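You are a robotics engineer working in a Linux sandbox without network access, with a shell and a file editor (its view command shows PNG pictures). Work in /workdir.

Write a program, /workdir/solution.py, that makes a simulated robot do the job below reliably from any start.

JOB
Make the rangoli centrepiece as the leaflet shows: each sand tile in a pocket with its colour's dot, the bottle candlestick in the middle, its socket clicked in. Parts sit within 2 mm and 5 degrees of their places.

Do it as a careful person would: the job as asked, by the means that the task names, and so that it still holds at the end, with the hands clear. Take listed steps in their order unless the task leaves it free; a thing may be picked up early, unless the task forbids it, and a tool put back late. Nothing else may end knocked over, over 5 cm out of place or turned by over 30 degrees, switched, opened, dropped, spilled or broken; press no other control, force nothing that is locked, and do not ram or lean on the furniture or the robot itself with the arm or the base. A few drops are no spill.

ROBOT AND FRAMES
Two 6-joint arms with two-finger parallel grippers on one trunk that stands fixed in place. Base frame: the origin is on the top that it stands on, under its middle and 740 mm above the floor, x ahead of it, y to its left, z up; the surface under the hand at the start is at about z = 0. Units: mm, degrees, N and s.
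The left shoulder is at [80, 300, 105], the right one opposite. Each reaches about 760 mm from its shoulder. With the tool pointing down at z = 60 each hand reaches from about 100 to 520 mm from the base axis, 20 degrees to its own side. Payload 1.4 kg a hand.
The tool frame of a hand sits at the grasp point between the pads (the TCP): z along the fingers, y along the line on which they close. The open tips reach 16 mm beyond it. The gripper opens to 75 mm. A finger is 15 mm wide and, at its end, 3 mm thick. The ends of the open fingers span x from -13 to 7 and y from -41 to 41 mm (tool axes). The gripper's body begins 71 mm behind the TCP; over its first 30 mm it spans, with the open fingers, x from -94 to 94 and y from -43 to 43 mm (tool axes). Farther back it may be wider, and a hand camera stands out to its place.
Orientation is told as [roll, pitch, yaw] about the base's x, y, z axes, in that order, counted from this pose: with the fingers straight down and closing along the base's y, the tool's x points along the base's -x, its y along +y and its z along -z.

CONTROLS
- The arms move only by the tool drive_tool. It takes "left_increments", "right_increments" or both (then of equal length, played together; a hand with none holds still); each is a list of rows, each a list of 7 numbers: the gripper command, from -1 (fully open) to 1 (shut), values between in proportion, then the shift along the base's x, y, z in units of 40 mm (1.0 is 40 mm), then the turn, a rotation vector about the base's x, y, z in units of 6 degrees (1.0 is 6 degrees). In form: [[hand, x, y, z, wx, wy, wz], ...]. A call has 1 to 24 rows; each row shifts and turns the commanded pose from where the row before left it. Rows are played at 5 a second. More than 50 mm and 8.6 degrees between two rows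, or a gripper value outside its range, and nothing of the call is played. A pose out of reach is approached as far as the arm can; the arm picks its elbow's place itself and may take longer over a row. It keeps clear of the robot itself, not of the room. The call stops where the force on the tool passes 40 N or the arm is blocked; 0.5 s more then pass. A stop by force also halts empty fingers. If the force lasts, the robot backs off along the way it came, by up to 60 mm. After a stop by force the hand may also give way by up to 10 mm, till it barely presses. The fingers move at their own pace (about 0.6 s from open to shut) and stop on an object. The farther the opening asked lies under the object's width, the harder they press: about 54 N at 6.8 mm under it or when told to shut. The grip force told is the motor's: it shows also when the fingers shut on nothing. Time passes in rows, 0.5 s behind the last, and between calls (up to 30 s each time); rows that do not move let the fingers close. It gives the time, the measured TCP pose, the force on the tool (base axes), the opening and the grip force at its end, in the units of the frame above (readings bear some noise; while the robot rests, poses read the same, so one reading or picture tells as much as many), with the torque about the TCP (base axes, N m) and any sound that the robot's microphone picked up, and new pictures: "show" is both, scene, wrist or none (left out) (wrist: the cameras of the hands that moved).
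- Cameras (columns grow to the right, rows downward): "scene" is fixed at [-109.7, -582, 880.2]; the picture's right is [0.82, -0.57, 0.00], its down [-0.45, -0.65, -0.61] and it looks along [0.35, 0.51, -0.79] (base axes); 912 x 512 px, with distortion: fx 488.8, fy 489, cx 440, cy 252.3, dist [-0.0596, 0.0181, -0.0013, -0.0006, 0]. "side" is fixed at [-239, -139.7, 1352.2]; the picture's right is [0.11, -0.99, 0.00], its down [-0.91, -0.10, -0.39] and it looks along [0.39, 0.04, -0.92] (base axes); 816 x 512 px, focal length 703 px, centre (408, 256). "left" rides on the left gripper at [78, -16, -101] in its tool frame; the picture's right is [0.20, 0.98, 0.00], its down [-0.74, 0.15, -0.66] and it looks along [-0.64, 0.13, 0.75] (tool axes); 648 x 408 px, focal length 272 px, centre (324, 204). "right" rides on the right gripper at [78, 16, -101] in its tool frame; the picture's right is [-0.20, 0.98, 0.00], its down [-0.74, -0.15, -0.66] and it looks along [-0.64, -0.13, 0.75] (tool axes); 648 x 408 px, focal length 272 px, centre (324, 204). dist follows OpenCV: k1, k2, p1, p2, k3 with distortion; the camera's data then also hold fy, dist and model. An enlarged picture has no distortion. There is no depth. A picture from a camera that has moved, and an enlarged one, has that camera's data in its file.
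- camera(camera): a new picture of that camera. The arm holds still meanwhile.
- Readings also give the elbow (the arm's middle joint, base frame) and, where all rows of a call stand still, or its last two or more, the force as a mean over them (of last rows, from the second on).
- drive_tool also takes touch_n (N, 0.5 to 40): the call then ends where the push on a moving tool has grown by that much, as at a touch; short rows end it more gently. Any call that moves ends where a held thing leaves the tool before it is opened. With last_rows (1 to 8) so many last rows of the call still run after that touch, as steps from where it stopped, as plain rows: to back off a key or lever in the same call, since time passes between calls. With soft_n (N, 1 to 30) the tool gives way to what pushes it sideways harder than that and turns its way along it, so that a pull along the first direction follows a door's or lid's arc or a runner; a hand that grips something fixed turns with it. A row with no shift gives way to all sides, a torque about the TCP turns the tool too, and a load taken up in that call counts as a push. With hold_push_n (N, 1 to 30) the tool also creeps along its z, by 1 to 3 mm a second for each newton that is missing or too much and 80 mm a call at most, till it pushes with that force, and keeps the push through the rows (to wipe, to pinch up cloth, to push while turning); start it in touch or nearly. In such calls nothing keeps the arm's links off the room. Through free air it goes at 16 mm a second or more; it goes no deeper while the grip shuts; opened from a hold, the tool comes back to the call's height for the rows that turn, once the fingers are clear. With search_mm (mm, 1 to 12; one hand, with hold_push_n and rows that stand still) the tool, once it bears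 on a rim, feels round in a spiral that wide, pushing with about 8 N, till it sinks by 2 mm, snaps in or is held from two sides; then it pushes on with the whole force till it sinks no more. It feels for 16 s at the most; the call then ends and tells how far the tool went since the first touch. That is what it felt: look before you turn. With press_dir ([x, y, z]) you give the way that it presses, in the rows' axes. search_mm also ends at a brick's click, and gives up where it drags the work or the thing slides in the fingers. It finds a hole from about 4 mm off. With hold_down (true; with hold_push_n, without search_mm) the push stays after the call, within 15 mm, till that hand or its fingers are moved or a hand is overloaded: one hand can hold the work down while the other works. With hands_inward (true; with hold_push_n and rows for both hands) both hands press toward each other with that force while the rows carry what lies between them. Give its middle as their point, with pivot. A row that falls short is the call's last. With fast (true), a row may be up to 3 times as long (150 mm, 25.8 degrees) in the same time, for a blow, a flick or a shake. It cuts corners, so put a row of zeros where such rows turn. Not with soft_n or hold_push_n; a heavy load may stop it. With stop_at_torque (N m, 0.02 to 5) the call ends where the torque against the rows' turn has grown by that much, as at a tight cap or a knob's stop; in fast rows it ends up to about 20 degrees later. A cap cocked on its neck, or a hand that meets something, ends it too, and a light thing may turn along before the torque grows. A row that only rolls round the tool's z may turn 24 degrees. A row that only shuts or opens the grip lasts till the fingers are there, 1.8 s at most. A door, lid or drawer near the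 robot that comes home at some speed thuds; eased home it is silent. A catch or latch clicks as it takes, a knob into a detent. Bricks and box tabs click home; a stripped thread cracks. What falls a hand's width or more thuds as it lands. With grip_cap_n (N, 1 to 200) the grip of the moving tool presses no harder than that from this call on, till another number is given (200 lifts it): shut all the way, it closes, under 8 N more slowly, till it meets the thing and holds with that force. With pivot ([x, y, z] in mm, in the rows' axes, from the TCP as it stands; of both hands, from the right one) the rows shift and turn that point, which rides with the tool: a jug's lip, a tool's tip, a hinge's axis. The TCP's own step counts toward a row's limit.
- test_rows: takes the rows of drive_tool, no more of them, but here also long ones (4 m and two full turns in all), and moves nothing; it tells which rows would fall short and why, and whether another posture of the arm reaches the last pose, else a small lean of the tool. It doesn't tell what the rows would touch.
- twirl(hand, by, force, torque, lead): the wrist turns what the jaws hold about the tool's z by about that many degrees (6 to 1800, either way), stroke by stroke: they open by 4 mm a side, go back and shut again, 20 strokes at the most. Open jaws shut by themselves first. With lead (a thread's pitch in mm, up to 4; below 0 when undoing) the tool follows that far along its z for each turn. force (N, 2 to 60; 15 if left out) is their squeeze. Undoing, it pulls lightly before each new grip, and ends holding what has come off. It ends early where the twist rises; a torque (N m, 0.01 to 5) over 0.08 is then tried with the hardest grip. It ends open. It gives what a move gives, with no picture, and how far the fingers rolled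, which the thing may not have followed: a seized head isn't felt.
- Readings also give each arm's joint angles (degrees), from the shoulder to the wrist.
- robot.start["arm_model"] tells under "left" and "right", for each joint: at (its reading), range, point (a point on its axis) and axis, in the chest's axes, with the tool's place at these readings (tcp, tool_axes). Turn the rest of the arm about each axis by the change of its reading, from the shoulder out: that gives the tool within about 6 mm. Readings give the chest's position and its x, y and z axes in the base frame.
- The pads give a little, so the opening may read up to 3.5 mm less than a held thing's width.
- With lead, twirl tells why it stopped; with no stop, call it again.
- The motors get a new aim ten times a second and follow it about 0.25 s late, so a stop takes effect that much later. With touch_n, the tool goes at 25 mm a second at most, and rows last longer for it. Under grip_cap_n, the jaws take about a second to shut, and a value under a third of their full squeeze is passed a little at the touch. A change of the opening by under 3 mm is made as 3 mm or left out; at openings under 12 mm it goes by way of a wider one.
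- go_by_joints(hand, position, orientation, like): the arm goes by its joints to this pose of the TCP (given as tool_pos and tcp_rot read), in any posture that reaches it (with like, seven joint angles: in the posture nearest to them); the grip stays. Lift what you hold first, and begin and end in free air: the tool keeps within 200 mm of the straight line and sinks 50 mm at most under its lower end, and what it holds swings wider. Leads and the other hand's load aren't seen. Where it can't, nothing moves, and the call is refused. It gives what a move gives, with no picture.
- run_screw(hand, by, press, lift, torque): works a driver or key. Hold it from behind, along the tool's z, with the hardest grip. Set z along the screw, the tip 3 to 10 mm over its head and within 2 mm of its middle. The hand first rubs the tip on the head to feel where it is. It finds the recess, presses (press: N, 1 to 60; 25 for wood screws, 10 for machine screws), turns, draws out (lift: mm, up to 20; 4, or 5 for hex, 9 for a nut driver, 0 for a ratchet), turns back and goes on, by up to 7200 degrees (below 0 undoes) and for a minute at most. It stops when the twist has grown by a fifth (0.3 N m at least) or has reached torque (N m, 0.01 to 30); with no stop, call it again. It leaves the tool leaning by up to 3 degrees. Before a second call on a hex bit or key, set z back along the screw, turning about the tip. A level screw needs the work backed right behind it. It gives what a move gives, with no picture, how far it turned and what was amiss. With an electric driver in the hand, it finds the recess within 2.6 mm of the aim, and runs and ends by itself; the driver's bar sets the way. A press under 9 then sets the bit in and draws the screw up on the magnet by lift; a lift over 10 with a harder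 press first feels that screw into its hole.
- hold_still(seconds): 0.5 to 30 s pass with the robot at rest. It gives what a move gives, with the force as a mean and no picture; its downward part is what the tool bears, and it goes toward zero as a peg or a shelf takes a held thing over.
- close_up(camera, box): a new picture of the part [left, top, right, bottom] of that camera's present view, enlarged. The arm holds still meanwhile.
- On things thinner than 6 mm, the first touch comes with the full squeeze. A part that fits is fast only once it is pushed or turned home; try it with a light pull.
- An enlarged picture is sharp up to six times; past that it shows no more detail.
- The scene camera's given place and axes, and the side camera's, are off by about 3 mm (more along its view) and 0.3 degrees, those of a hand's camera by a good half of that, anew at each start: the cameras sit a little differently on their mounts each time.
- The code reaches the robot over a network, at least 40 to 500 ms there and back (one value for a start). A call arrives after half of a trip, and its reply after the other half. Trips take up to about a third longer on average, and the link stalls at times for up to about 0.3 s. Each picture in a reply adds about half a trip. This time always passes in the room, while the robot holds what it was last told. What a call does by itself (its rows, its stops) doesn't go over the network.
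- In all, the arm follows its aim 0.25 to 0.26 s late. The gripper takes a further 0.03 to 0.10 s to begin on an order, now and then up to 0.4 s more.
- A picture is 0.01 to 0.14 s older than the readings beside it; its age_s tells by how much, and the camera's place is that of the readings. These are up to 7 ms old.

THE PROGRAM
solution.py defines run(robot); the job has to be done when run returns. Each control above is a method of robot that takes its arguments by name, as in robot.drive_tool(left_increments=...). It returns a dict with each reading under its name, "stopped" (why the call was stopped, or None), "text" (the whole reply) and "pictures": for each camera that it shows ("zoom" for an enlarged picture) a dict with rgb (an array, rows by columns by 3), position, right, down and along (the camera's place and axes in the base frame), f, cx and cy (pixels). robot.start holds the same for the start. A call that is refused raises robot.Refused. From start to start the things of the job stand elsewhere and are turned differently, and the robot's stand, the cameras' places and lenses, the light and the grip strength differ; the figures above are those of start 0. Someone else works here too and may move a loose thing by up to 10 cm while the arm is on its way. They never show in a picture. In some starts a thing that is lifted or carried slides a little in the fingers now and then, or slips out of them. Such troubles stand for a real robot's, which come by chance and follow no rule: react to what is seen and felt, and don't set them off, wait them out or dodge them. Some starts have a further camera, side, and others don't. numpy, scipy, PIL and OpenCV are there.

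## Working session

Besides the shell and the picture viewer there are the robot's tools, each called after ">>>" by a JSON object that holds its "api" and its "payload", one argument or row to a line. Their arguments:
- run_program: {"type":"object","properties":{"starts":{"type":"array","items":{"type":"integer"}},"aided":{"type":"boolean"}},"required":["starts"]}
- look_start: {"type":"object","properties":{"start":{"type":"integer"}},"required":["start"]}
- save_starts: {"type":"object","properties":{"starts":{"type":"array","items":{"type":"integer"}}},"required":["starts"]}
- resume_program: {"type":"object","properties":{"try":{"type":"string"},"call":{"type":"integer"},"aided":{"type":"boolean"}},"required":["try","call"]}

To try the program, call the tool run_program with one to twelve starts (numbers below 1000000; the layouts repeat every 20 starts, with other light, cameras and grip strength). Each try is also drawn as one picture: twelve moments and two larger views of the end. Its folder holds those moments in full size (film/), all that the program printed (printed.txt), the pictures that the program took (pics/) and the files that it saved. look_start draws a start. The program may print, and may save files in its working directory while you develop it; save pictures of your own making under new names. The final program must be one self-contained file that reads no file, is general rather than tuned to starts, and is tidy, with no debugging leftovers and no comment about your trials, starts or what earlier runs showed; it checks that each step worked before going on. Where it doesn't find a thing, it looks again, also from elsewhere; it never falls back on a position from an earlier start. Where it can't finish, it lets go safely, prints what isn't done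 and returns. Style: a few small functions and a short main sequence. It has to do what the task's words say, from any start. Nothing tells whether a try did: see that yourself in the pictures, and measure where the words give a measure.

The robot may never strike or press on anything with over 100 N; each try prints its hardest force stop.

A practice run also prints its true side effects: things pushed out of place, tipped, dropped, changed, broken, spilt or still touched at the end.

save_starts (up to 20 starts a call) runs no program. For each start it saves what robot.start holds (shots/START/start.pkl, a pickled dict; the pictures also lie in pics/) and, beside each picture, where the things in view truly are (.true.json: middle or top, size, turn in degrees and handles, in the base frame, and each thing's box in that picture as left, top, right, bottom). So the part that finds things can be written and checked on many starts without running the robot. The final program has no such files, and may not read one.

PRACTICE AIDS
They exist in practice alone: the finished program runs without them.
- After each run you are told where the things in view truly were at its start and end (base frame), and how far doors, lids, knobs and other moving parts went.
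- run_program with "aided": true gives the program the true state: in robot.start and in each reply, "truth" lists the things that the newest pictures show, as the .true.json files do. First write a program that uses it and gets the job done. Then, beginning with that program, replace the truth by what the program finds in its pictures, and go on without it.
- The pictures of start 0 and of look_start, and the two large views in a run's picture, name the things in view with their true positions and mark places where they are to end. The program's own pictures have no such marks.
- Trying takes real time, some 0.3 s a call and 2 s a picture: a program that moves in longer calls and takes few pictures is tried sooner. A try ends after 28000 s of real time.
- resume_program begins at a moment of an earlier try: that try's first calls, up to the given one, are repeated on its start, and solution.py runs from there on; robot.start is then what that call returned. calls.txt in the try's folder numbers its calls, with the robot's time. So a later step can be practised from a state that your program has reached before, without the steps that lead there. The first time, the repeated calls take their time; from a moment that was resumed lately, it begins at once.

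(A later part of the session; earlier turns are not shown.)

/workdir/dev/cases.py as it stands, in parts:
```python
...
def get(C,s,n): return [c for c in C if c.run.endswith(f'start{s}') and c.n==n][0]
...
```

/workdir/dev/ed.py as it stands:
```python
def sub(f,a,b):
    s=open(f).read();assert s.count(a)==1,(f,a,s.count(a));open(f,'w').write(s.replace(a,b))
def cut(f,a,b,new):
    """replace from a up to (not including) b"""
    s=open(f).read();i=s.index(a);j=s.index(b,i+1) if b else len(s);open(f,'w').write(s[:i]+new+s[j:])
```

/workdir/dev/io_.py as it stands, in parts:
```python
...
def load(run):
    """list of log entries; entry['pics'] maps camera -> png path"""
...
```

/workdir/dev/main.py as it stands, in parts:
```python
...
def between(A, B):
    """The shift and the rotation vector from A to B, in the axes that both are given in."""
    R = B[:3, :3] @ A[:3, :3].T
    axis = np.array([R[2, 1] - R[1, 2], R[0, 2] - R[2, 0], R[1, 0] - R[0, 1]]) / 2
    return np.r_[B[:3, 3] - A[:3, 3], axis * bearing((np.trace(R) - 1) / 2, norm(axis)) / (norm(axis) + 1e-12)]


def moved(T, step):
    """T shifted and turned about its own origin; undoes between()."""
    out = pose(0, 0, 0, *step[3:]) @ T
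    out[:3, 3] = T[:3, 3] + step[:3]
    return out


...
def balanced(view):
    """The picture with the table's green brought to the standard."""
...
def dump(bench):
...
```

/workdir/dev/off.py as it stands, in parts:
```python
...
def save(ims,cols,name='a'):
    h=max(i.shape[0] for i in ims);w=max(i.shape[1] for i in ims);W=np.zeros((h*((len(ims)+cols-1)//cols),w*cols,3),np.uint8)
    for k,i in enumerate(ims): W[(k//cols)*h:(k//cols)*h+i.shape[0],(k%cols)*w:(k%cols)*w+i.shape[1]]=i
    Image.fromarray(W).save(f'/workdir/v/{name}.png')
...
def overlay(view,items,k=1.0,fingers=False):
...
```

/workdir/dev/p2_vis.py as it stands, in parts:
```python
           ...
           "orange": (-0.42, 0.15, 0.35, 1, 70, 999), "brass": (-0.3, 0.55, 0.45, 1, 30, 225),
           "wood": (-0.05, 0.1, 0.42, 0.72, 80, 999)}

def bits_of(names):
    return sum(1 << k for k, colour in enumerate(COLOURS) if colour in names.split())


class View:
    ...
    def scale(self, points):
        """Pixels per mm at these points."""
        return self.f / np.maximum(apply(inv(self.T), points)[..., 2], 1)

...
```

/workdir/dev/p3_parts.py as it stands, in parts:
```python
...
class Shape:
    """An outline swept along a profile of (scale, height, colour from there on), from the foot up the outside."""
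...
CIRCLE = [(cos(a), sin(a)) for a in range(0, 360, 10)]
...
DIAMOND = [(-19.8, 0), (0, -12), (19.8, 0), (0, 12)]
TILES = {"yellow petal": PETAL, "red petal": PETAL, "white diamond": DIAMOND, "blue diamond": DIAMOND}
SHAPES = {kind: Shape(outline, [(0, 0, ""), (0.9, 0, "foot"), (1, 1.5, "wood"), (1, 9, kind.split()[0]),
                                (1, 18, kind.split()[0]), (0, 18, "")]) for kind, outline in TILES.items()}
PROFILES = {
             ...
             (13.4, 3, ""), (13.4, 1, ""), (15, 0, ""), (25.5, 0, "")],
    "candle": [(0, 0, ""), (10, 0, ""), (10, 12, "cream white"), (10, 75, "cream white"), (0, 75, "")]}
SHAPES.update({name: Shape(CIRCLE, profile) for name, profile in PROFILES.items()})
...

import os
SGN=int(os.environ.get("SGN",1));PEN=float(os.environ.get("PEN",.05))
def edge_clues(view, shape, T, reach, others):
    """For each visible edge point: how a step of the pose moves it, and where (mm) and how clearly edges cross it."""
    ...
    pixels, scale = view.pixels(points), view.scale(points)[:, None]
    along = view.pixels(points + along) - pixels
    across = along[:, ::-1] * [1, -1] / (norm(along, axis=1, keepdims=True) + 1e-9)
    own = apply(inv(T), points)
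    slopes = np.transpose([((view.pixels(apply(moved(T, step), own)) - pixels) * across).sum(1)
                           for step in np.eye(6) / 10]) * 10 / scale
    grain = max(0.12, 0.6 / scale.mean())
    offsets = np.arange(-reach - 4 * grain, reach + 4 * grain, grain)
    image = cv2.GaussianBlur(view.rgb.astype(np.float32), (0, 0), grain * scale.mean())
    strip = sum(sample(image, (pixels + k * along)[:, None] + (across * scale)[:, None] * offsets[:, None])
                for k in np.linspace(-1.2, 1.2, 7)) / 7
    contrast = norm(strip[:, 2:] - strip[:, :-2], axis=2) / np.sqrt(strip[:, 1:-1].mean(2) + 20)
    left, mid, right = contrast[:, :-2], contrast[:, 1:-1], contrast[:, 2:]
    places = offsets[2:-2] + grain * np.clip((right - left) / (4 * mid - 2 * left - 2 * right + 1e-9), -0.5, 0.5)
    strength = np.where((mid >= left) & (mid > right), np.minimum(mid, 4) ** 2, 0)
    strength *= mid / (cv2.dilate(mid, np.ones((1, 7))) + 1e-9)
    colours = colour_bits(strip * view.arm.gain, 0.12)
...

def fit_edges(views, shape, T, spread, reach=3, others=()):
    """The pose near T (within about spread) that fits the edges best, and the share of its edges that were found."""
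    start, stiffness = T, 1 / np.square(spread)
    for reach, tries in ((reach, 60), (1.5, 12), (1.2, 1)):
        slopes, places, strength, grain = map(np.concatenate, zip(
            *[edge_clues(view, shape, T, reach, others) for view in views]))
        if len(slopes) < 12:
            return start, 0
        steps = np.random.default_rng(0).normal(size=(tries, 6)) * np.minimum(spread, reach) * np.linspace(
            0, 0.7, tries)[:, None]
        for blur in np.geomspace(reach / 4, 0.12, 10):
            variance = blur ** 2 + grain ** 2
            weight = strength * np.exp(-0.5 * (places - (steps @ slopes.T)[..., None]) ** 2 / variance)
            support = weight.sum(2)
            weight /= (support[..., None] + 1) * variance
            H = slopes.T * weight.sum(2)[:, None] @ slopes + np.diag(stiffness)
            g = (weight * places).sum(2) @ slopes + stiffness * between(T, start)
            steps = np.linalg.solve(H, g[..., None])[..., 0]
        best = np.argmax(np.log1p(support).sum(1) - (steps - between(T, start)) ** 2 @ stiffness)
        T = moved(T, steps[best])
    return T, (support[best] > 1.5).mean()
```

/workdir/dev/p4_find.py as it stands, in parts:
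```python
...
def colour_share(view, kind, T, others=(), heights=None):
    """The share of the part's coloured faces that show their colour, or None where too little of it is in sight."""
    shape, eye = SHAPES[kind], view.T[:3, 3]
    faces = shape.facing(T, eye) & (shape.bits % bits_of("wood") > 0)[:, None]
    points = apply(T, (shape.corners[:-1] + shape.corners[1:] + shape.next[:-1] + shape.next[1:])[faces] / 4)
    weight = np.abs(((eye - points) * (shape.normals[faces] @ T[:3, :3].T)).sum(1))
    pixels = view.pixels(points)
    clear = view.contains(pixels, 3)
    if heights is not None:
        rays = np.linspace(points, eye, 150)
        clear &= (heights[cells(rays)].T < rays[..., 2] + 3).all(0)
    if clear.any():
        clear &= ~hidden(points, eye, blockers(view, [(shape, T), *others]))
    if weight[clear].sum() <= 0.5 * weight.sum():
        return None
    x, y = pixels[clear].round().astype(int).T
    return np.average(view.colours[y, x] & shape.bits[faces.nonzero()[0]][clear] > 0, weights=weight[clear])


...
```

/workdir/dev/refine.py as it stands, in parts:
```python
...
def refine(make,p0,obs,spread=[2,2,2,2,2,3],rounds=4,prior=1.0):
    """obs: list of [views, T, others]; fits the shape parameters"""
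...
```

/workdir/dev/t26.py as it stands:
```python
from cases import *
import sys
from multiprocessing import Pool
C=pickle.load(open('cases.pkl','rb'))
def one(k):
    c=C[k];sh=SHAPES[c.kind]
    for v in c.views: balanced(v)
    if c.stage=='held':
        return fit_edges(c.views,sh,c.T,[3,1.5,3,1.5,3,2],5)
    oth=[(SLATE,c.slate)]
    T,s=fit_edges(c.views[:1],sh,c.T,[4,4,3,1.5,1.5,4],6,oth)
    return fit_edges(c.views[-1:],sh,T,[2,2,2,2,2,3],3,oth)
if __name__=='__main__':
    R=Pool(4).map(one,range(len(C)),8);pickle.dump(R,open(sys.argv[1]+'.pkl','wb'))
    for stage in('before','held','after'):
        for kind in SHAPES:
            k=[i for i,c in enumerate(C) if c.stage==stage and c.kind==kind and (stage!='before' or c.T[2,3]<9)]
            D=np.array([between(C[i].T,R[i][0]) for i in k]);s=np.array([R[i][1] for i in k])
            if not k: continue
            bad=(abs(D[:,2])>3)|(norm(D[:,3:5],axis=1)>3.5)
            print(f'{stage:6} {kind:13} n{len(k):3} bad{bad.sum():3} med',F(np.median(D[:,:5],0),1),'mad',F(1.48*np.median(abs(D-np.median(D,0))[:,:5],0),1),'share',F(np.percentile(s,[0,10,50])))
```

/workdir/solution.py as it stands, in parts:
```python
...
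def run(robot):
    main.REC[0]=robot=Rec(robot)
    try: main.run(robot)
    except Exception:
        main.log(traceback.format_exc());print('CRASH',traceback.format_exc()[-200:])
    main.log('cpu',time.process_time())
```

View /workdir/runs/012_start0/film.png

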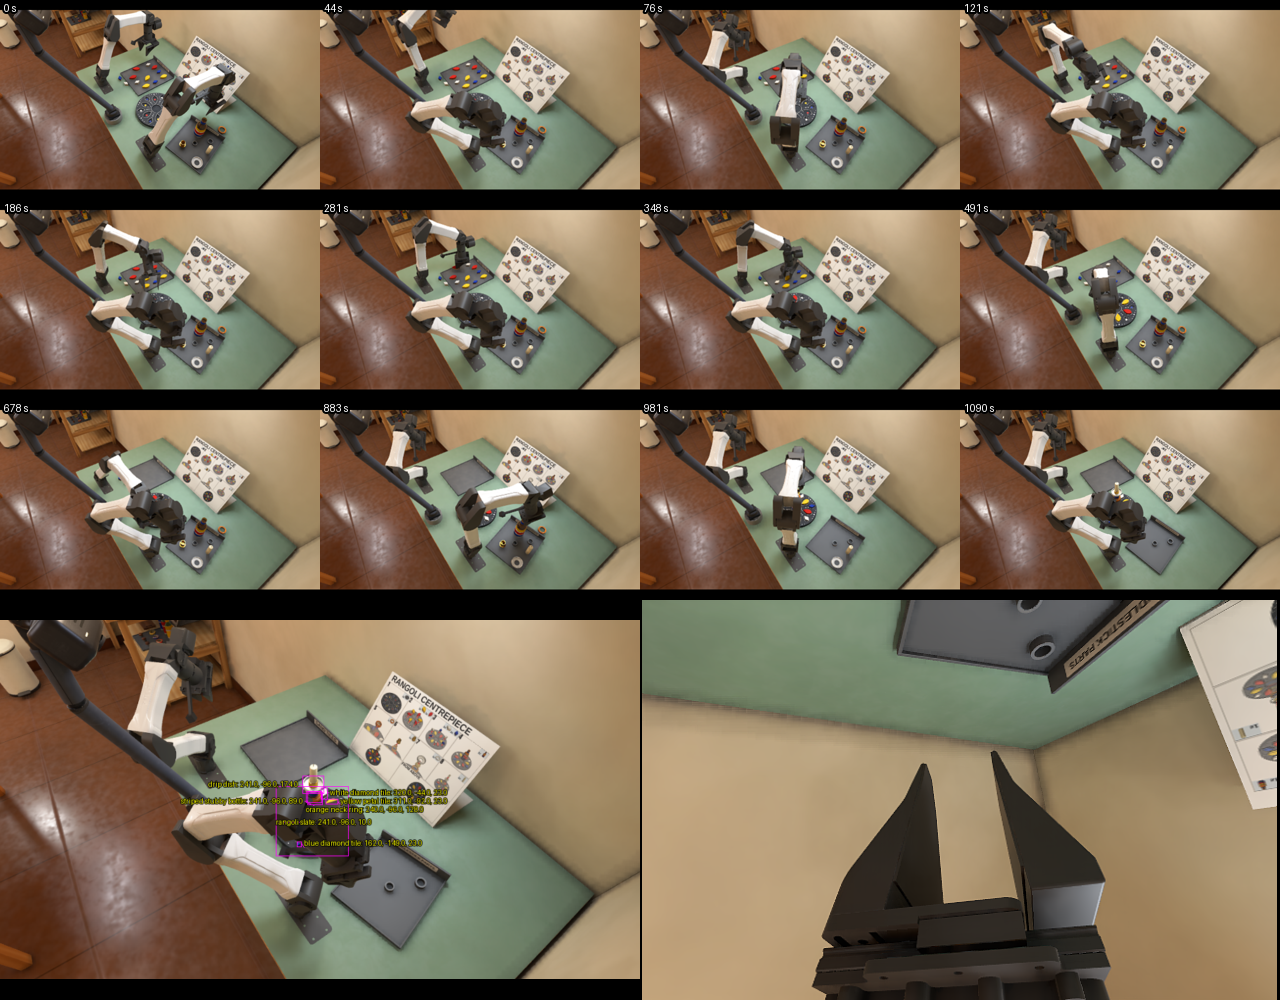

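```bash
cd /workdir/dev; cat > t28.py <<'E'
from cases import *
C=pickle.load(open('cases.pkl','rb'))
cs=[c for c in C if c.kind=='candle']
print([(c.run[4:],c.n,c.stage,c.share) for c in cs])
sel=[get(C,*k) for k in [(0,556),(0,562),(0,573),(6,871),(6,879),(6,890),(10,622),(1,674),(9,535)]]
ims=[]
for c in sel:
    for v in c.views: balanced(v)
    T=c.T
    ims.append(cv2.resize(c.views[-1].rgb,(620,390)))
save(ims,3)
E
python t28.py
```

```text
[('start0', 556, 'before', 0.9), ('start0', 562, 'held', 0.89), ('start0', 573, 'after', 0.93), ('start1', 665, 'before', 0.88), ('start1', 674, 'held', 0.79), ('start1', 689, 'after', 0.88), ('start1', 692, 'before', 0.74), ('start1', 699, 'held', 0.8), ('start1', 713, 'after', 0.81), ('start2', 602, 'before', 0.77), ('start2', 609, 'held', 0.89), ('start2', 619, 'after', 0.75), ('start6', 871, 'before', 0.71), ('start6', 879, 'held', 0.71), ('start6', 890, 'after', 0.83), ('start7', 628, 'before', 0.9), ('start7', 635, 'held', 0.95), ('start7', 647, 'after', 0.85), ('start9', 520, 'before', 0.28), ('start9', 525, 'before', 0.61), ('start9', 535, 'held', 0.9), ('start9', 550, 'after', 0.8), ('start10', 622, 'before', 0.54), ('start10', 702, 'before', 0.47), ('start10', 711, 'before', 0.46), ('start10', 717, 'before', 0.48), ('start10', 723, 'before', 0.54), ('start10', 728, 'before', 0.48), ('start10', 734, 'before', 0.46), ('start10', 741, 'before', 0.44), ('start10', 746, 'before', 0.5), ('start10', 754, 'before', 0.48), ('start10', 760, 'before', 0.5), ('start10', 767, 'before', 0.5), ('start10', 772, 'before', 0.46), ('start10', 778, 'before', 0.52), ('start10', 783, 'before', 0.46), ('start10', 791, 'before', 0.48), ('start13', 669, 'before', 0.8), ('start13', 680, 'held', 0.81), ('start13', 692, 'after', 0.87)]
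```

View /workdir/v/a.png

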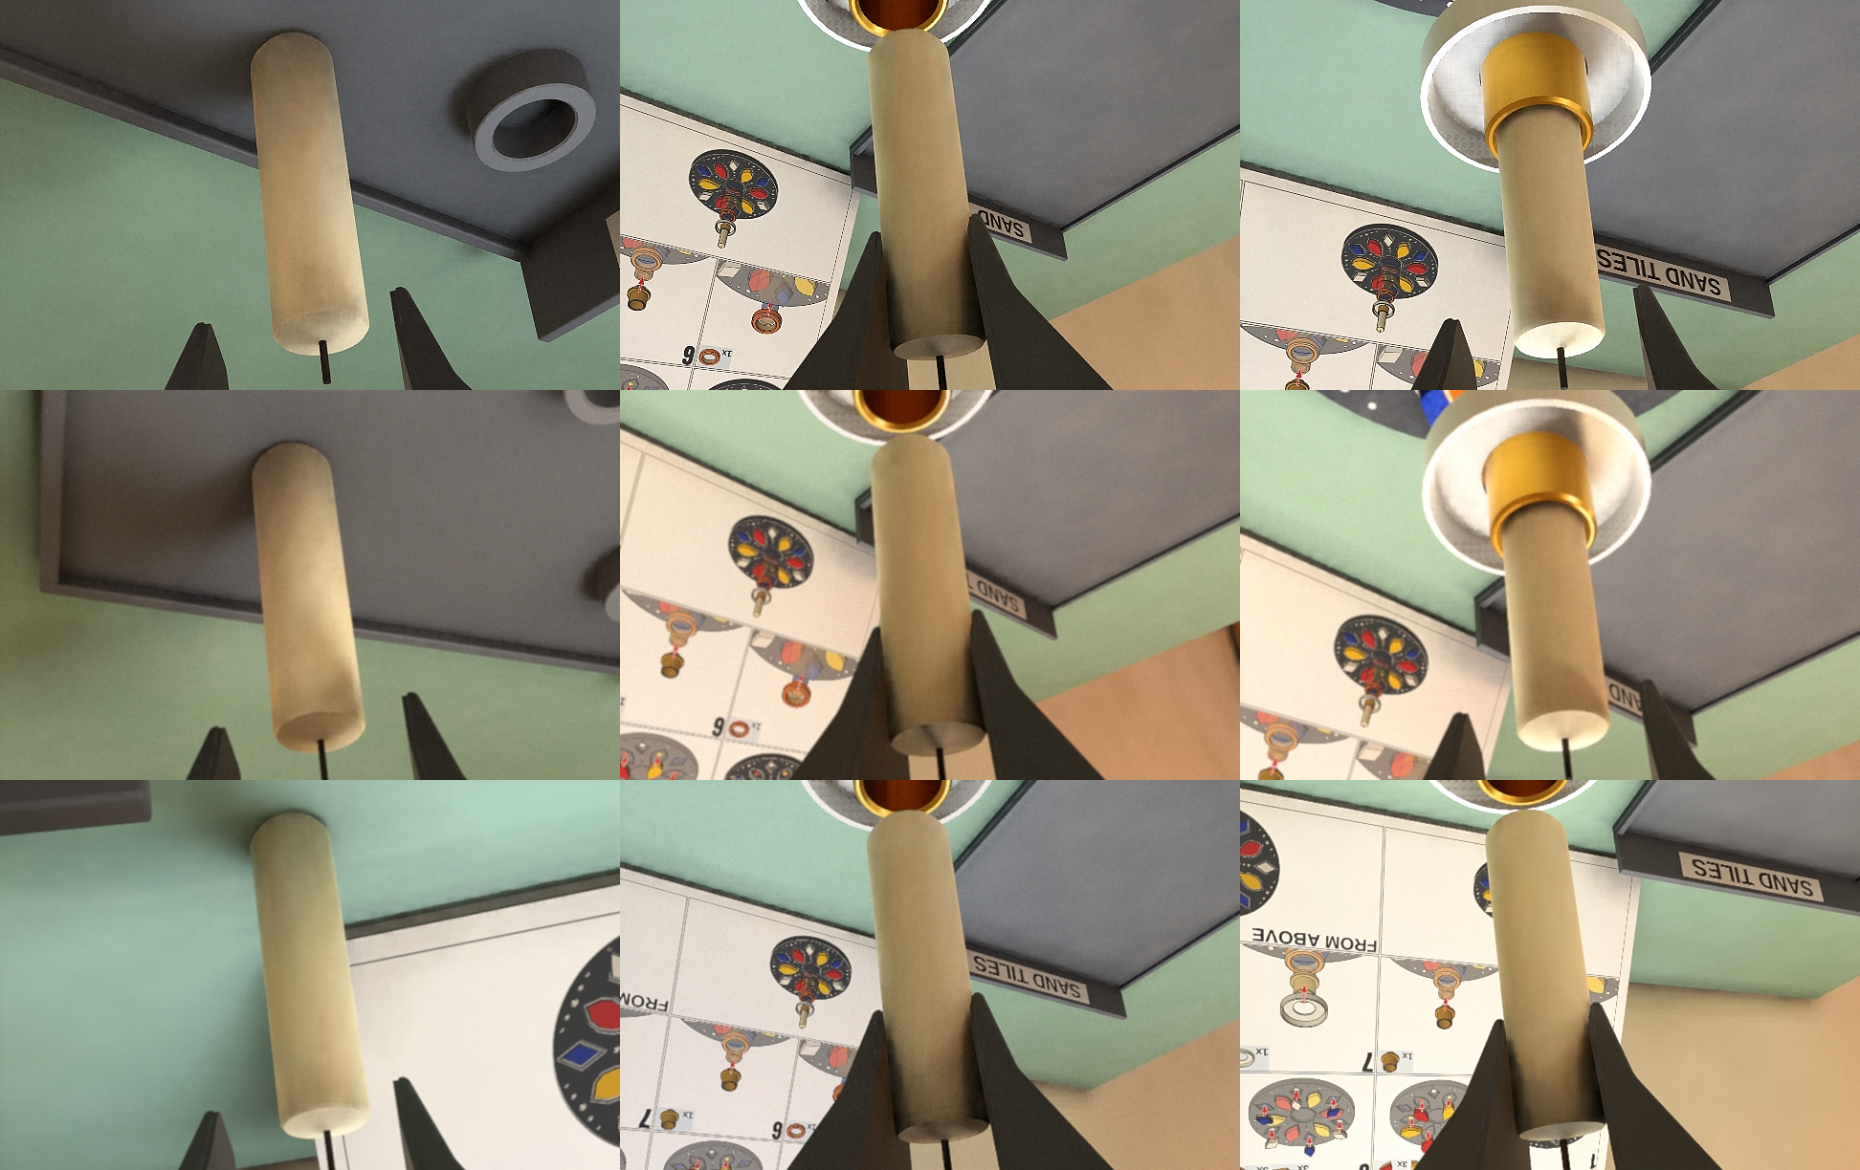

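```bash
cd /workdir/dev; python - <<'E'
from ed import *
sub('p3_parts.py','import os\nSGN=int(os.environ.get("SGN",1));PEN=float(os.environ.get("PEN",.05))\n','')
sub('p3_parts.py','[::SGN]','')
sub('p3_parts.py','1, PEN)','1, 0.05)')
E
cat > t29.py <<'E'
from cases import *
from refine import refine
C=pickle.load(open('cases.pkl','rb'))
cs=[c for c in C if c.kind=='candle' and c.stage in('before',) and (c.run[-2:]!='10' or c.n<712) and c.T[2,3]<20 and c.share>.4]
def make(p): return Shape(CIRCLE,[(0,0,""),(p[0]-p[2],0,""),(p[0],p[3],"cream wood"),(p[0],p[1],"cream white wood"),(0,p[1],"")])
obs=[]
for c in cs:
    for v in c.views: balanced(v)
    for h in (70,72,75,78,80):
        sh=make([10,h,1,1.5]);T,s=fit_edges(c.views[:1],sh,c.T,[4,4,1,.3,.3,.1],6);T,s=fit_edges(c.views[1:],sh,T,[2,2,1,.3,.3,.1],3)
        print(h,round(s,2),F(T[2,3],1),end=' | ')
        if h==75: obs.append([c.views[1:],T])
    print()
refine(make,[10,75,1,1.5],obs,[2,2,1,.3,.3,.1],5,3)
for o in obs: print(F(between(np.eye(4),o[1]),1))
E
python t29.py
```

```text
70 0.8 6.8 | 72 0.89 8.3 | 75 0.9 5.2 | 78 0.76 2.2 | 80 0.74 7.2 | 
70 0.8 8.2 | 72 0.89 9.2 | 75 0.87 6.2 | 78 0.73 3.2 | 80 0.74 8.3 | 
70 0.75 11.7 | 72 0.81 9.9 | 75 0.81 6.3 | 78 0.71 3.6 | 80 0.7 1.6 | 
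70 0.77 8.3 | 72 0.82 9.3 | 75 0.8 7.5 | 78 0.68 3.3 | 80 0.65 1.4 | 
70 0.79 7.8 | 72 0.87 9.6 | 75 0.89 6.2 | 78 0.75 3.3 | 80 0.78 8.1 | 
70 0.56 0.1 | 72 0.56 1.1 | 75 0.6 -0.1 | 78 0.56 -2.6 | 80 0.52 0.2 | 
70 0.46 0.3 | 72 0.44 2.4 | 75 0.52 -0.8 | 78 0.41 -4.6 | 80 0.44 0.0 | 
70 0.45 0.3 | 72 0.4 2.5 | 75 0.48 -0.7 | 78 0.42 1.3 | 80 0.43 0.0 | 
70 0.42 4.6 | 72 0.41 2.6 | 75 0.52 -0.6 | 78 0.45 -5.2 | 80 0.4 0.3 | 
70 0.67 4.0 | 72 0.67 2.0 | 75 0.76 -1.1 | 78 0.64 -4.0 | 80 0.65 -1.0 | 
[10.02 74.7   1.03  1.65] [0.71 0.2 ]
[10.02 74.6   1.09  1.63] [0.73 0.13]
[10.03 74.56  1.18  1.72] [0.72 0.1 ]
[10.04 74.48  1.17  1.7 ] [0.72 0.09]
[10.04 74.46  1.22  1.76] [0.73 0.09]
sd [0.02 0.19 0.17 0.2 ]
[306.2, -470.0, 5.5, -0.1, -0.4, -31.8]
[301.7, -476.7, 6.8, -0.6, -0.7, -42.4]
[299.6, -339.8, 6.7, 0.0, 0.6, -22.6]
[190.0, -385.2, 6.8, -0.8, -0.7, -70.6]
[327.3, -564.6, 6.8, -0.3, -0.6, -39.5]
[495.4, -270.4, 0.1, 0.1, 1.3, 1.7]
[508.7, -287.8, -0.5, 0.3, 1.1, 2.7]
[508.8, -288.4, -0.1, 0.1, -0.1, -2.9]
[508.9, -289.4, -0.1, 0.3, 1.2, 0.5]
[478.6, -194.2, -0.7, -0.1, 0.1, 10.0]
```

```bash
cd /workdir/dev; python - <<'E'
from ed import *
sub('p3_parts.py','[(0, 0, ""), (10, 0, ""), (10, 12, "cream white"), (10, 75, "cream white"), (0, 75, "")]','[(0, 0, ""), (8.8, 0, ""), (10, 1.7, ""), (10, 12, "cream white wood"), (10, 74.6, "cream white"), (0, 74.6, "")]')
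E
python t26.py r_new >/dev/null; cat > t30.py <<'E'
from cases import *
C=pickle.load(open('cases.pkl','rb'));R=pickle.load(open('r_new.pkl','rb'))
ims=[]
for c,(T,s) in zip(C,R):
    D=between(c.T,T)
    if c.kind=='white diamond' and (abs(D[2])>3 or norm(D[3:5])>3.5) and s>0 and (c.stage!='before' or c.T[2,3]<9):
        print(c.run[4:],c.n,c.stage,F(D,1),round(s,2))
        im=overlay(c.views[-1],[(SHAPES[c.kind],T)],460/c.views[-1].rgb.shape[1]);cv2.putText(im,f'{c.run[9:]}/{c.n}',(5,25),0,.8,(0,255,255),2);ims.append(im)
save(ims[:16],4)
E
python t30.py
```

```text
start0 372 held [1.7, -0.3, 2.3, 2.8, 6.4, 0.9] 0.94
start1 438 after [-0.3, 1.7, -0.4, 3.5, -1.9, 1.0] 0.92
start2 446 held [1.4, 0.0, 0.5, -2.4, -15.1, -0.6] 0.81
start2 457 after [2.2, 2.2, 4.7, 0.8, -0.7, 0.1] 0.67
start6 430 after [2.0, 4.1, 8.8, -4.9, 8.1, -1.8] 0.64
start6 668 held [-0.1, 0.1, 3.6, -1.3, -1.3, -0.7] 0.44
start6 719 held [-2.9, 0.6, 3.7, -3.2, -2.7, 0.4] 0.53
start6 748 after [-3.4, 0.2, 4.9, 1.4, 2.4, 0.4] 0.8
start6 758 held [-3.0, -1.2, 4.3, 3.6, -0.1, -0.4] 0.71
start7 333 after [2.6, -0.0, -2.7, 0.3, -5.9, 0.7] 0.62
start10 504 after [-2.1, -4.1, 5.7, -8.0, 2.4, -2.0] 0.52
start11 314 after [0.9, -6.7, -2.2, -10.2, -8.6, -0.9] 0.56
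start11 347 held [-3.9, -2.6, 4.7, 7.5, -1.6, 0.2] 0.67
start12 516 before [-1.6, -0.5, -2.3, 2.8, 4.9, 0.3] 0.75
start12 532 held [1.7, 0.8, -1.9, 0.4, 4.2, 0.5] 0.73
start13 507 before [-1.8, 1.5, 0.2, -0.2, 6.0, 2.0] 0.37
```

View /workdir/v/a.png

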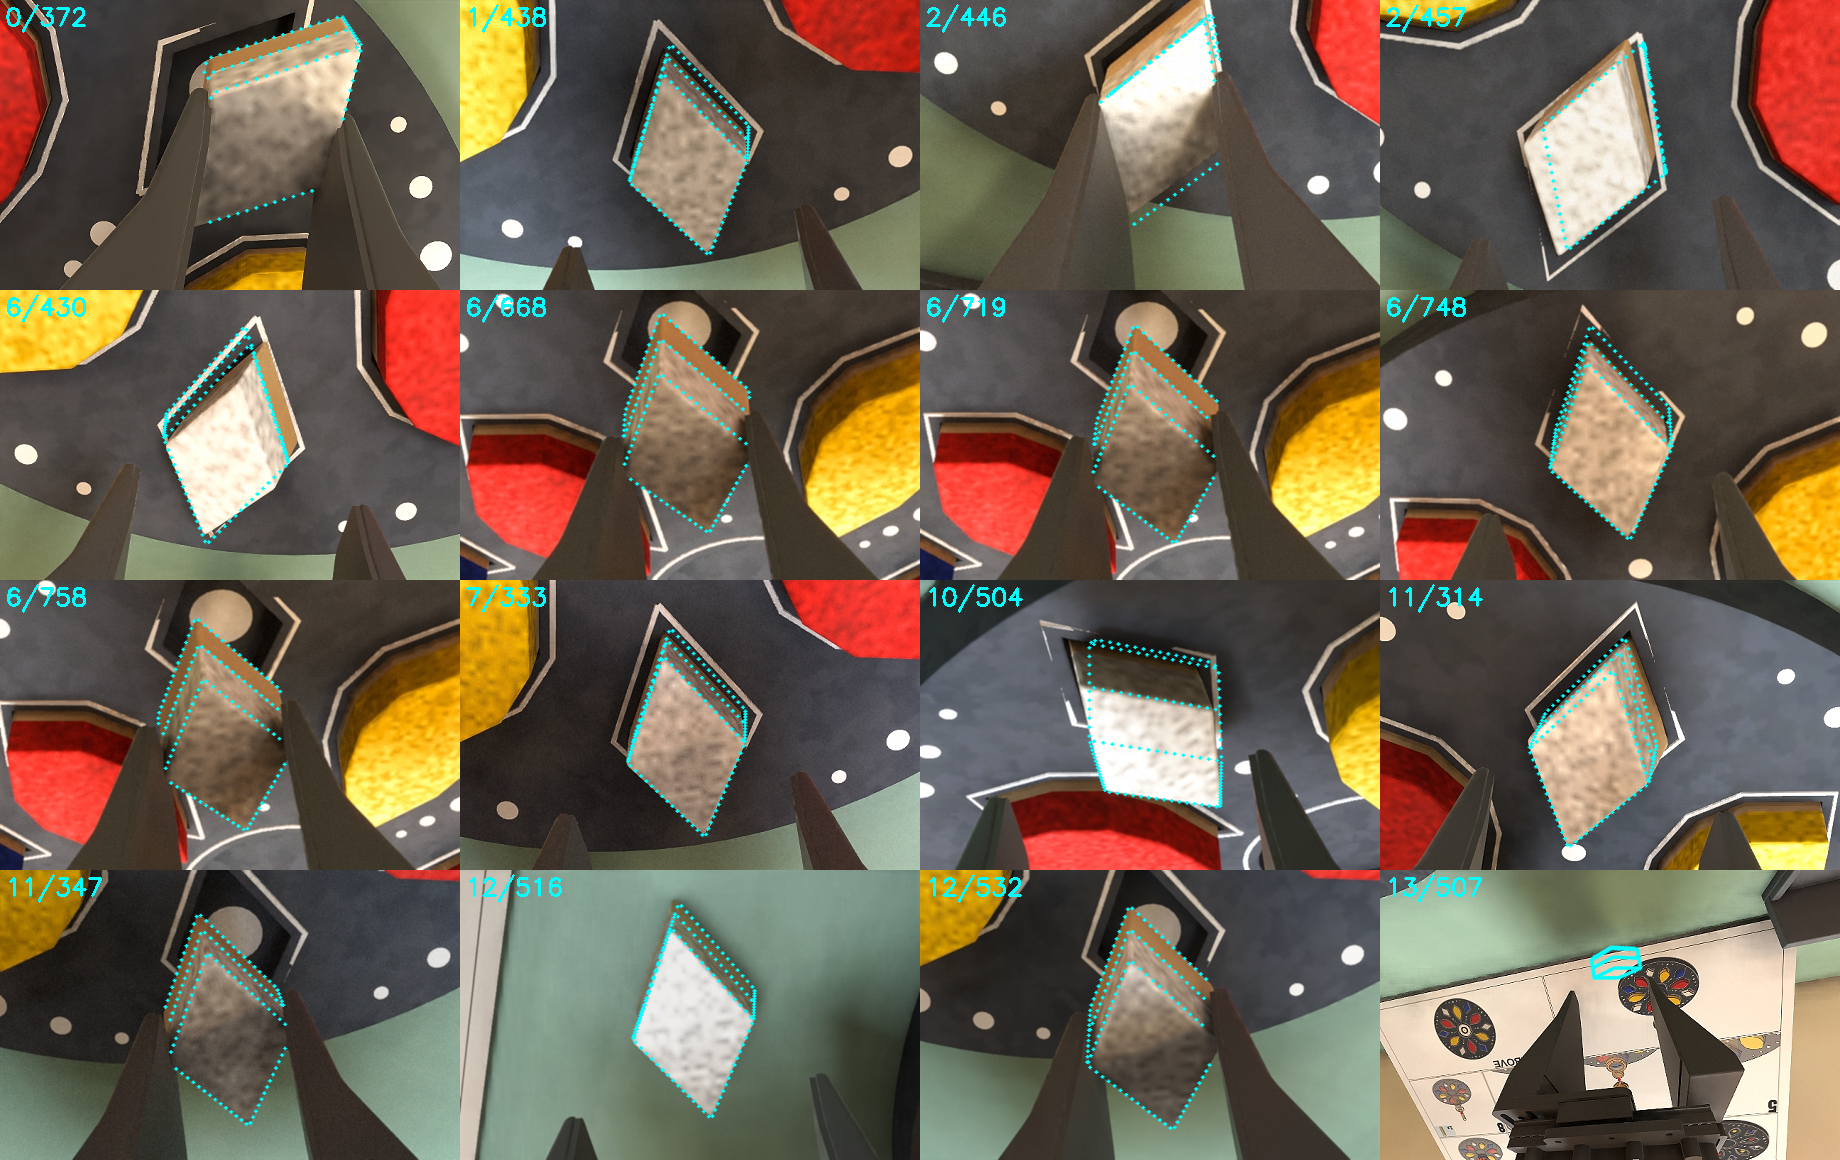

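```bash
cd /workdir/runs; cat 012_*/notes.txt | grep TROUBLE | sed 's/^\[[0-9]*\] //' | cut -c1-90 | sort | uniq -c | sort -rn; cd ../dev; cat > t31.py <<'E'
from cases import *
C=pickle.load(open('cases.pkl','rb'));R=pickle.load(open('r_new.pkl','rb'))
for c,(T,s) in zip(C,R):
    D=between(c.T,T)
    if c.kind!='white diamond' and c.stage=='held' and (norm(D[:3])>3 or norm(D[3:5])>3): print(c.run[4:],c.n,c.kind,c.idx,F(D,1),round(s,2))
E
python t31.py
```

```text
     31 TROUBLE no arm can bring a white diamond to its place
     17 TROUBLE the candle is not where it was
     17 TROUBLE no arm can bring a blue diamond to its place
     16 TROUBLE no arm can bring a ring to its place
      9 TROUBLE the white diamond does not sit right
      8 TROUBLE the yellow petal does not sit right
      8 TROUBLE the fingers missed the white diamond
      6 TROUBLE the fingers missed the yellow petal
      5 TROUBLE the fingers missed the red petal
      4 TROUBLE the white diamond is not where it was
      3 TROUBLE the left arm does not get to its place
      3 TROUBLE something has been moved
      2 TROUBLE the white diamond does not go into its place
      2 TROUBLE the red petal does not sit right
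      2 TROUBLE the left arm was stopped: stopped in row 2 (left hand): the force on the tool pass
      2 TROUBLE the left arm was stopped: stopped in row 1 (left hand): the force on the tool pass
      2 TROUBLE the candle does not sit right
      2 TROUBLE the blue diamond does not sit right
      1 TROUBLE there is no clear way for the right arm
      1 TROUBLE there is no clear way for the left arm
      1 TROUBLE the yellow petal does not go into its place
      1 TROUBLE the white diamond has not stayed where it was put
      1 TROUBLE the left arm was stopped: stopped in row 8 (left hand): the force on the tool pass
      1 TROUBLE the left arm was stopped: stopped in row 3 (left hand): the force on the tool pass
      1 TROUBLE the left arm was stopped: stopped in row 23 (left hand): the force on the tool pas
      1 TROUBLE the fingers missed the blue diamond
start0 562 candle 5 [1.7, -0.3, -0.5, 0.5, 3.9, 1.8] 0.84
start1 381 blue diamond 2 [0.9, 0.2, -0.2, -1.4, 4.0, -1.9] 0.99
start1 477 blue diamond 1 [4.6, -0.2, -0.3, -1.1, 5.6, 0.5] 0.99
start1 498 blue diamond 3 [1.1, -0.3, -3.2, -1.0, 0.3, -0.6] 0.75
start1 674 candle 5 [1.0, -0.7, -1.4, 0.6, 4.0, 0.5] 0.83
start2 293 blue diamond 2 [0.1, 0.1, 0.0, -0.5, 3.2, -2.1] 1.0
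start2 609 candle 6 [2.0, -0.8, -1.2, -1.2, 4.5, -1.3] 0.89
start4 286 blue diamond 2 [0.8, 0.7, 0.6, -1.2, 4.1, -1.9] 0.84
start6 392 yellow petal 9 [-4.1, 0.7, 5.2, -2.2, -0.4, -2.3] 0.86
start6 441 blue diamond 2 [-0.1, -0.1, -0.5, -1.2, 3.8, -2.0] 0.94
start6 484 blue diamond 3 [0.8, -0.0, -0.4, -2.1, 6.0, -3.5] 0.74
start7 205 yellow petal 9 [-3.2, 2.1, 5.2, -8.2, 5.1, -0.1] 0.88
start7 346 blue diamond 3 [1.5, -0.2, -2.2, 1.1, 4.4, 2.5] 0.73
start7 635 candle 6 [1.3, -0.8, -2.4, 0.2, 3.7, -0.8] 0.98
start10 270 yellow petal 2 [-2.2, -1.7, 5.0, 6.3, -0.7, 0.1] 0.88
start10 316 blue diamond 3 [2.2, 0.3, -0.9, -2.0, 6.3, -3.0] 0.89
start11 277 blue diamond 2 [2.7, -0.8, -4.1, 0.7, 5.2, -0.4] 0.84
start12 315 yellow petal 9 [-2.2, 1.9, 4.2, -3.5, 0.0, -1.2] 0.83
start12 355 yellow petal 9 [-2.4, 0.6, 2.4, 0.5, -1.2, -0.5] 0.84
start12 571 blue diamond 34 [-2.7, 0.1, 2.6, 0.1, -2.0, 0.2] 0.68
start13 315 blue diamond 3 [1.0, 0.1, 0.1, -1.9, 3.6, -1.9] 0.8
start13 342 blue diamond 2 [0.9, 0.1, 0.8, -1.4, 3.5, -1.3] 0.83
start13 463 blue diamond 2 [2.4, 0.1, -0.3, -1.8, 4.3, -1.2] 0.82
start13 680 candle 5 [-0.4, -0.4, -1.7, 0.3, 3.3, 2.0] 0.91
```

```bash
cd /workdir/runs; for f in 012_*/notes.txt; do grep -B4 "fingers missed" $f | cut -c1-135 | sed "s/^/${f:9:2} /" | grep -v -- '--$' | grep -v TROUBLE; done | head -70
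```

```text
10 [240] MOVE yellow petal right [328, -75, 17] -> home [330, -71, 14] 7.7 2 [40, 31, 84, 69, 6, 6] [38, 32, 83, 68, 1, 3]
10 [246]  at [-5.51, 0.93, 9.8, 4.97, -9.44, 1.9] 0.82
10 [251]  grasp [0.02, 0.33, -0.35, -0.25, -0.03, -0.03]
10 [252]  width 0.0
11 [319] MOVE white diamond right [229, -1, 20] -> home [312, -144, 14] 5.1 2 [62, 27, 89, 66, 0, -29] [24, 14, 109, 59, 1, 54]
11 [322]  at [-3.22, -2.62, 3.13, 10.02, 2.88, -0.23] 0.81
11 [326]  grasp [-0.32, 0.31, -0.37, -0.08, 0.29, 0.26]
11 [327]  width 0.0
12 [254] MOVE yellow petal right [195, -108, 24] -> home [199, -106, 14] 6.8 9 [55, -8, 128, 51, 8, 58] [48, 1, 123, 54, 0, 51]
12 [259]  at [-2.6, 1.36, 1.14, -4.32, -2.4, -3.5] 0.69
12 [265]  grasp [-0.56, -0.11, -0.48, -0.05, -0.12, -0.09]
12 [266]  width 0.0
12 [293] MOVE yellow petal right [192, -104, 22] -> home [199, -106, 14] 6.2 9 [47, 0, 122, 55, -4, 48] [48, 1, 123, 54, 0, 51]
12 [296]  at [1.87, -0.11, 2.71, -3.89, -8.4, -0.86] 0.76
12 [298]  grasp [0.27, -0.41, 0.25, -0.3, -0.04, 0.03]
12 [299]  width 0.0
12 [329] MOVE yellow petal right [191, -104, 25] -> home [199, -106, 14] 6.4 9 [52, 2, 119, 59, 4, 56] [48, 1, 123, 54, 0, 51]
12 [332]  at [1.65, -1.97, -3.85, -4.57, -4.31, -0.48] 0.81
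12 [340]  grasp [-0.52, -0.49, 0.46, 0.29, 0.01, 0.13]
12 [341]  width 0.0
12 [545]  at [-1.02, 1.48, 1.36, 0.43, 0.11, -0.07] 0.93
12 [545] MOVE white diamond left [441, 280, 6] -> home [186, -153, 14] 12.8 4 [2, 27, 91, 63, 22, 88] [-70, 45, 59, 72, 23, 76]
12 [551]  at [-0.81, 1.75, -0.78, -0.25, -0.39, -2.28] 0.82
12 [554]  width 38.2
13 [431] MOVE blue diamond right [375, -18, 14] -> home [375, -17, 14] 9.0 3 [40, 33, 81, 54, 2, 11] [39, 37, 75, 60, -1, 8]
13 [437]  at [-10.99, -3.36, 0.38, 3.0, 2.56, 2.27] 0.74
13 [443]  grasp [0.11, -0.33, -0.65, 0.08, -0.03, 0.15]
13 [444]  width 0.0sed: -e expression #1, char 8: unknown option to 's'
sed: -e expression #1, char 8: unknown option to 's'
sed: -e expression #1, char 8: unknown option to 's'
sed: -e expression #1, char 8: unknown option to 's'
sed: -e expression #1, char 8: unknown option to 's'
sed: -e expression #1, char 8: unknown option to 's'
sed: -e expression #1, char 8: unknown option to 's'
sed: -e expression #1, char 8: unknown option to 's'
```

```bash
cd /workdir/dev; python - <<'E'
from ed import *
cut('p3_parts.py','def fit_edges(',None,'''def fit_edges(views, shape, T, spread, reach=3, others=()):
    """The pose that fits the edges best, mostly within spread of T, and the share of its edges that were found."""
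    start, stiffness = T, 1 / np.square(spread)
    for reach, tries in ((reach, 60), (1.5, 12), (1.2, 1)):
        slopes, places, strength, grain = map(np.concatenate, zip(
            *[edge_clues(view, shape, T, reach, others) for view in views]))
        if len(slopes) < 12:
            return start, 0
        steps = np.random.default_rng(0).normal(size=(tries, 6)) * np.minimum(spread, reach / 2) * np.linspace(
            0, KNOB['wide'], tries)[:, None]
        for blur in np.geomspace(reach / 4, 0.12, 10):
            variance, strain = blur ** 2 + grain ** 2, 4 + (steps - between(T, start)) ** 2 @ stiffness
            weight = strength * np.exp(-0.5 * (places - (steps @ slopes.T)[..., None]) ** 2 / variance)
            support, pull = weight.sum(2), stiffness * 10 / strain[:, None] * len(slopes) / KNOB['trust']
            weight /= (support[..., None] + 1) * variance
            H = slopes.T * weight.sum(2)[:, None] @ slopes + pull[:, None] * np.eye(6)
            g = (weight * places).sum(2) @ slopes + pull * between(T, start)
            steps = np.linalg.solve(H, g[..., None])[..., 0]
        best = np.argmax(KNOB['trust'] * np.log1p(support).mean(1) - 5 * np.log(strain))
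        T = moved(T, steps[best])
    return T, (support[best] > KNOB['seen']).mean()


import os
KNOB = {**dict(wide=2, trust=30, seen=1, median=1.6, pen=0.05), **eval('dict(%s)' % os.environ.get('KNOB', ''))}
''')
sub('p3_parts.py','''    image = cv2.GaussianBlur(view.rgb.astype(np.float32), (0, 0), grain * scale.mean())''','''    image = cv2.medianBlur(view.rgb, int(KNOB['median'] * scale.mean()) | 1).astype(np.float32)
    image = cv2.GaussianBlur(image, (0, 0), grain * scale.mean())''')
sub('p3_parts.py','1, 0.05)',"1, KNOB['pen'])")
sub('p2_vis.py','''"wood": (-0.05, 0.1, 0.42, 0.72, 80, 999)}''','''"wood": (-0.05, 0.1, 0.42, 0.72, 80, 999), "shade": (-0.05, 0.05, 0, 0.35, 90, 999)}''')
sub('p3_parts.py','''(1, 9, kind.split()[0]),
                                (1, 18, kind.split()[0]), (0, 18, "")])''','''(1, 9, kind.replace("white", "white shade")),
                                (1, 18, kind.replace("white", "white shade")), (0, 18, "")])''')
sub('p4_find.py','shape.bits % bits_of("wood") > 0','shape.bits % bits_of("wood") > 0')
E
cat > t32.py <<'E'
from cases import *
import sys
from multiprocessing import Pool
C=pickle.load(open('cases.pkl','rb'))
C=[c for c in C if (c.stage!='before' or c.T[2,3]<9) and not (c.run[-2:]=='10' and c.n>712)]
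REST=[3,3,1.5,.4,.4,4];HELD=[1.2,.8,1.2,1.2,2,2]
def fit(c,T):
    sh=SHAPES[c.kind]
    if c.stage=='held': return fit_edges(c.views,sh,T,HELD,6)
    oth=[(SLATE,c.slate)]
    U,s=fit_edges(c.views[:1],sh,T,REST,6,oth)
    return fit_edges(c.views[-1:],sh,U,[1.5,1.5,1.5,.4,.4,2],3,oth)
def one(k):
    c=C[k];rng=np.random.default_rng(k)
    for v in c.views: balanced(v)
    return fit(c,c.T),fit(c,moved(c.T,rng.normal(size=6)*(np.array([1,.3,1,.5,2,1]) if c.stage=='held' else [1.5,1.5,.7,.2,.2,3])))
if __name__=='__main__':
    kinds=sys.argv[2].split(',') if len(sys.argv)>2 else list(SHAPES)
    K=[k for k,c in enumerate(C) if c.kind in kinds]
    R=dict(zip(K,Pool(2).map(one,K,8)));pickle.dump(R,open(sys.argv[1]+'.pkl','wb'));tot=0
    for stage in('before','held','after'):
        for kind in kinds:
            k=[i for i in K if C[i].stage==stage and C[i].kind==kind]
            if not k: continue
            D=np.array([between(C[i].T,R[i][0][0]) for i in k]);s=np.array([R[i][0][1] for i in k]);E=np.array([between(R[i][0][0],R[i][1][0]) for i in k])
            bad=((abs(D[:,2])>3)|(norm(D[:,3:5],axis=1)>3.5))&(s>0);un=(norm(E[:,:3],axis=1)>1.5)&(s>0);tot+=np.array([bad.sum(),un.sum()])
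            if os.environ.get('V'): print(f'{stage:6} {kind:13} n{len(k):3} bad{bad.sum():3} unst{un.sum():3} med',F(np.median(D[:,:5],0),1),'mad',F(1.48*np.median(abs(D-np.median(D,0))[:,:5],0),1),'share',F(np.percentile(s[s>0],[0,10,50])))
    print(os.environ.get('KNOB'),tot)
E
time V=1 python t32.py r_a
```

```text
before yellow petal  n 38 bad  0 unst  0 med [-0.6, -0.0, 0.3, 0.0, -0.1] mad [0.9, 0.7, 0.6, 0.1, 0.1] share [0.82, 0.86, 0.96]
before red petal     n 36 bad  0 unst  0 med [-0.4, -0.2, 0.1, 0.0, -0.1] mad [1.4, 0.9, 0.6, 0.1, 0.1] share [0.83, 0.85, 0.91]
before white diamond n 41 bad  0 unst  1 med [-0.4, -0.1, 0.3, 0.0, -0.2] mad [1.0, 1.1, 0.7, 0.1, 0.2] share [0.24, 0.7, 0.85]
before blue diamond  n 36 bad  0 unst  0 med [-0.3, -0.1, -0.6, 0.1, -0.1] mad [1.1, 0.6, 0.6, 0.1, 0.1] share [0.67, 0.74, 0.82]
before bottle        n  9 bad  0 unst  0 med [0.3, -0.8, -0.7, 0.1, 0.3] mad [0.9, 1.4, 0.9, 0.1, 0.1] share [0.72, 0.75, 0.8]
before ring          n  8 bad  0 unst  0 med [0.9, -0.7, 0.1, 0.0, 0.1] mad [0.7, 1.3, 0.6, 0.0, 0.0] share [0.88, 0.88, 0.94]
before socket        n  8 bad  0 unst  0 med [0.7, -0.7, 0.2, 0.0, 0.1] mad [1.7, 1.3, 0.5, 0.1, 0.1] share [0.72, 0.72, 0.76]
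before dish          n  8 bad  0 unst  0 med [0.2, -0.1, 0.8, -0.1, -0.1] mad [0.4, 0.9, 0.8, 0.1, 0.0] share [0.75, 0.78, 0.82]
before candle        n 11 bad  0 unst  0 med [-0.2, -0.3, -0.1, -0.1, 0.1] mad [0.9, 1.4, 0.7, 0.2, 0.1] share [0.25, 0.52, 0.74]
held   yellow petal  n 46 bad  4 unst  0 med [-0.2, -0.2, 0.1, 0.2, 0.3] mad [0.9, 0.4, 0.6, 0.3, 0.4] share [0.75, 0.76, 0.87]
held   red petal     n 38 bad  0 unst  0 med [0.3, -0.2, -0.2, 0.1, -0.0] mad [0.6, 0.3, 0.5, 0.3, 0.3] share [0.75, 0.77, 0.84]
held   white diamond n 49 bad  6 unst  2 med [0.1, -0.2, 0.1, 0.2, 0.0] mad [0.8, 0.4, 0.7, 0.4, 0.6] share [0.32, 0.59, 0.73]
held   blue diamond  n 38 bad  8 unst  0 med [0.5, -0.1, -0.3, -0.1, 0.4] mad [0.7, 0.3, 0.6, 0.6, 0.9] share [0.6, 0.75, 0.8]
held   bottle        n  9 bad  0 unst  0 med [0.2, 0.0, -0.9, -0.2, 0.1] mad [0.8, 0.9, 0.7, 0.4, 0.3] share [0.68, 0.72, 0.8]
held   ring          n  8 bad  0 unst  0 med [-0.1, -0.5, -0.2, 0.2, -0.1] mad [0.9, 0.3, 0.4, 0.1, 0.1] share [0.75, 0.83, 0.88]
held   socket        n  8 bad  0 unst  0 med [0.2, -0.6, 0.5, -0.1, 0.4] mad [1.0, 0.7, 0.7, 0.2, 0.2] share [0.67, 0.67, 0.71]
held   dish          n  8 bad  0 unst  0 med [0.0, -0.4, -0.1, -0.0, 0.2] mad [0.5, 0.4, 0.4, 0.1, 0.2] share [0.56, 0.58, 0.68]
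held   candle        n  8 bad  4 unst  0 med [0.6, -0.5, -1.0, 0.0, 3.4] mad [1.6, 0.4, 0.8, 0.3, 1.3] share [0.69, 0.77, 0.85]
after  yellow petal  n 45 bad  0 unst  1 med [-0.9, 0.1, 0.9, -0.0, -0.0] mad [1.1, 1.0, 0.5, 0.1, 0.1] share [0.48, 0.89, 0.94]
after  red petal     n 38 bad  0 unst  0 med [-0.7, -0.1, 0.4, -0.0, 0.0] mad [1.1, 1.2, 0.4, 0.1, 0.1] share [0.84, 0.9, 0.95]
after  white diamond n 49 bad  3 unst  2 med [0.0, 0.4, 0.8, -0.0, -0.0] mad [1.5, 1.0, 0.7, 0.1, 0.1] share [0.14, 0.67, 0.89]
after  blue diamond  n 38 bad  0 unst  0 med [-0.1, -0.2, -0.4, -0.1, -0.1] mad [1.1, 1.0, 0.5, 0.1, 0.1] share [0.82, 0.85, 0.92]
after  bottle        n  9 bad  0 unst  0 med [0.3, -0.1, -0.5, -0.2, 0.3] mad [0.5, 0.1, 0.2, 0.1, 0.1] share [0.71, 0.72, 0.79]
after  ring          n  8 bad  0 unst  0 med [0.8, -0.1, -0.3, 0.0, 0.3] mad [0.5, 0.4, 0.2, 0.1, 0.1] share [0.53, 0.59, 0.62]
after  socket        n  8 bad  0 unst  0 med [1.3, 0.3, -0.6, -0.2, 0.2] mad [0.5, 0.4, 0.3, 0.1, 0.1] share [0.76, 0.77, 0.82]
after  dish          n  8 bad  0 unst  0 med [0.9, 0.1, 0.3, 0.0, -0.0] mad [0.6, 0.4, 0.2, 0.0, 0.0] share [0.46, 0.55, 0.61]
after  candle        n  8 bad  0 unst  0 med [-1.5, -1.0, -1.0, -0.4, 0.5] mad [0.3, 0.3, 0.1, 0.3, 0.1] share [0.5, 0.51, 0.56]
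None [25  6]
real	1m47.731s
user	3m30.500s
sys	0m0.914s
```

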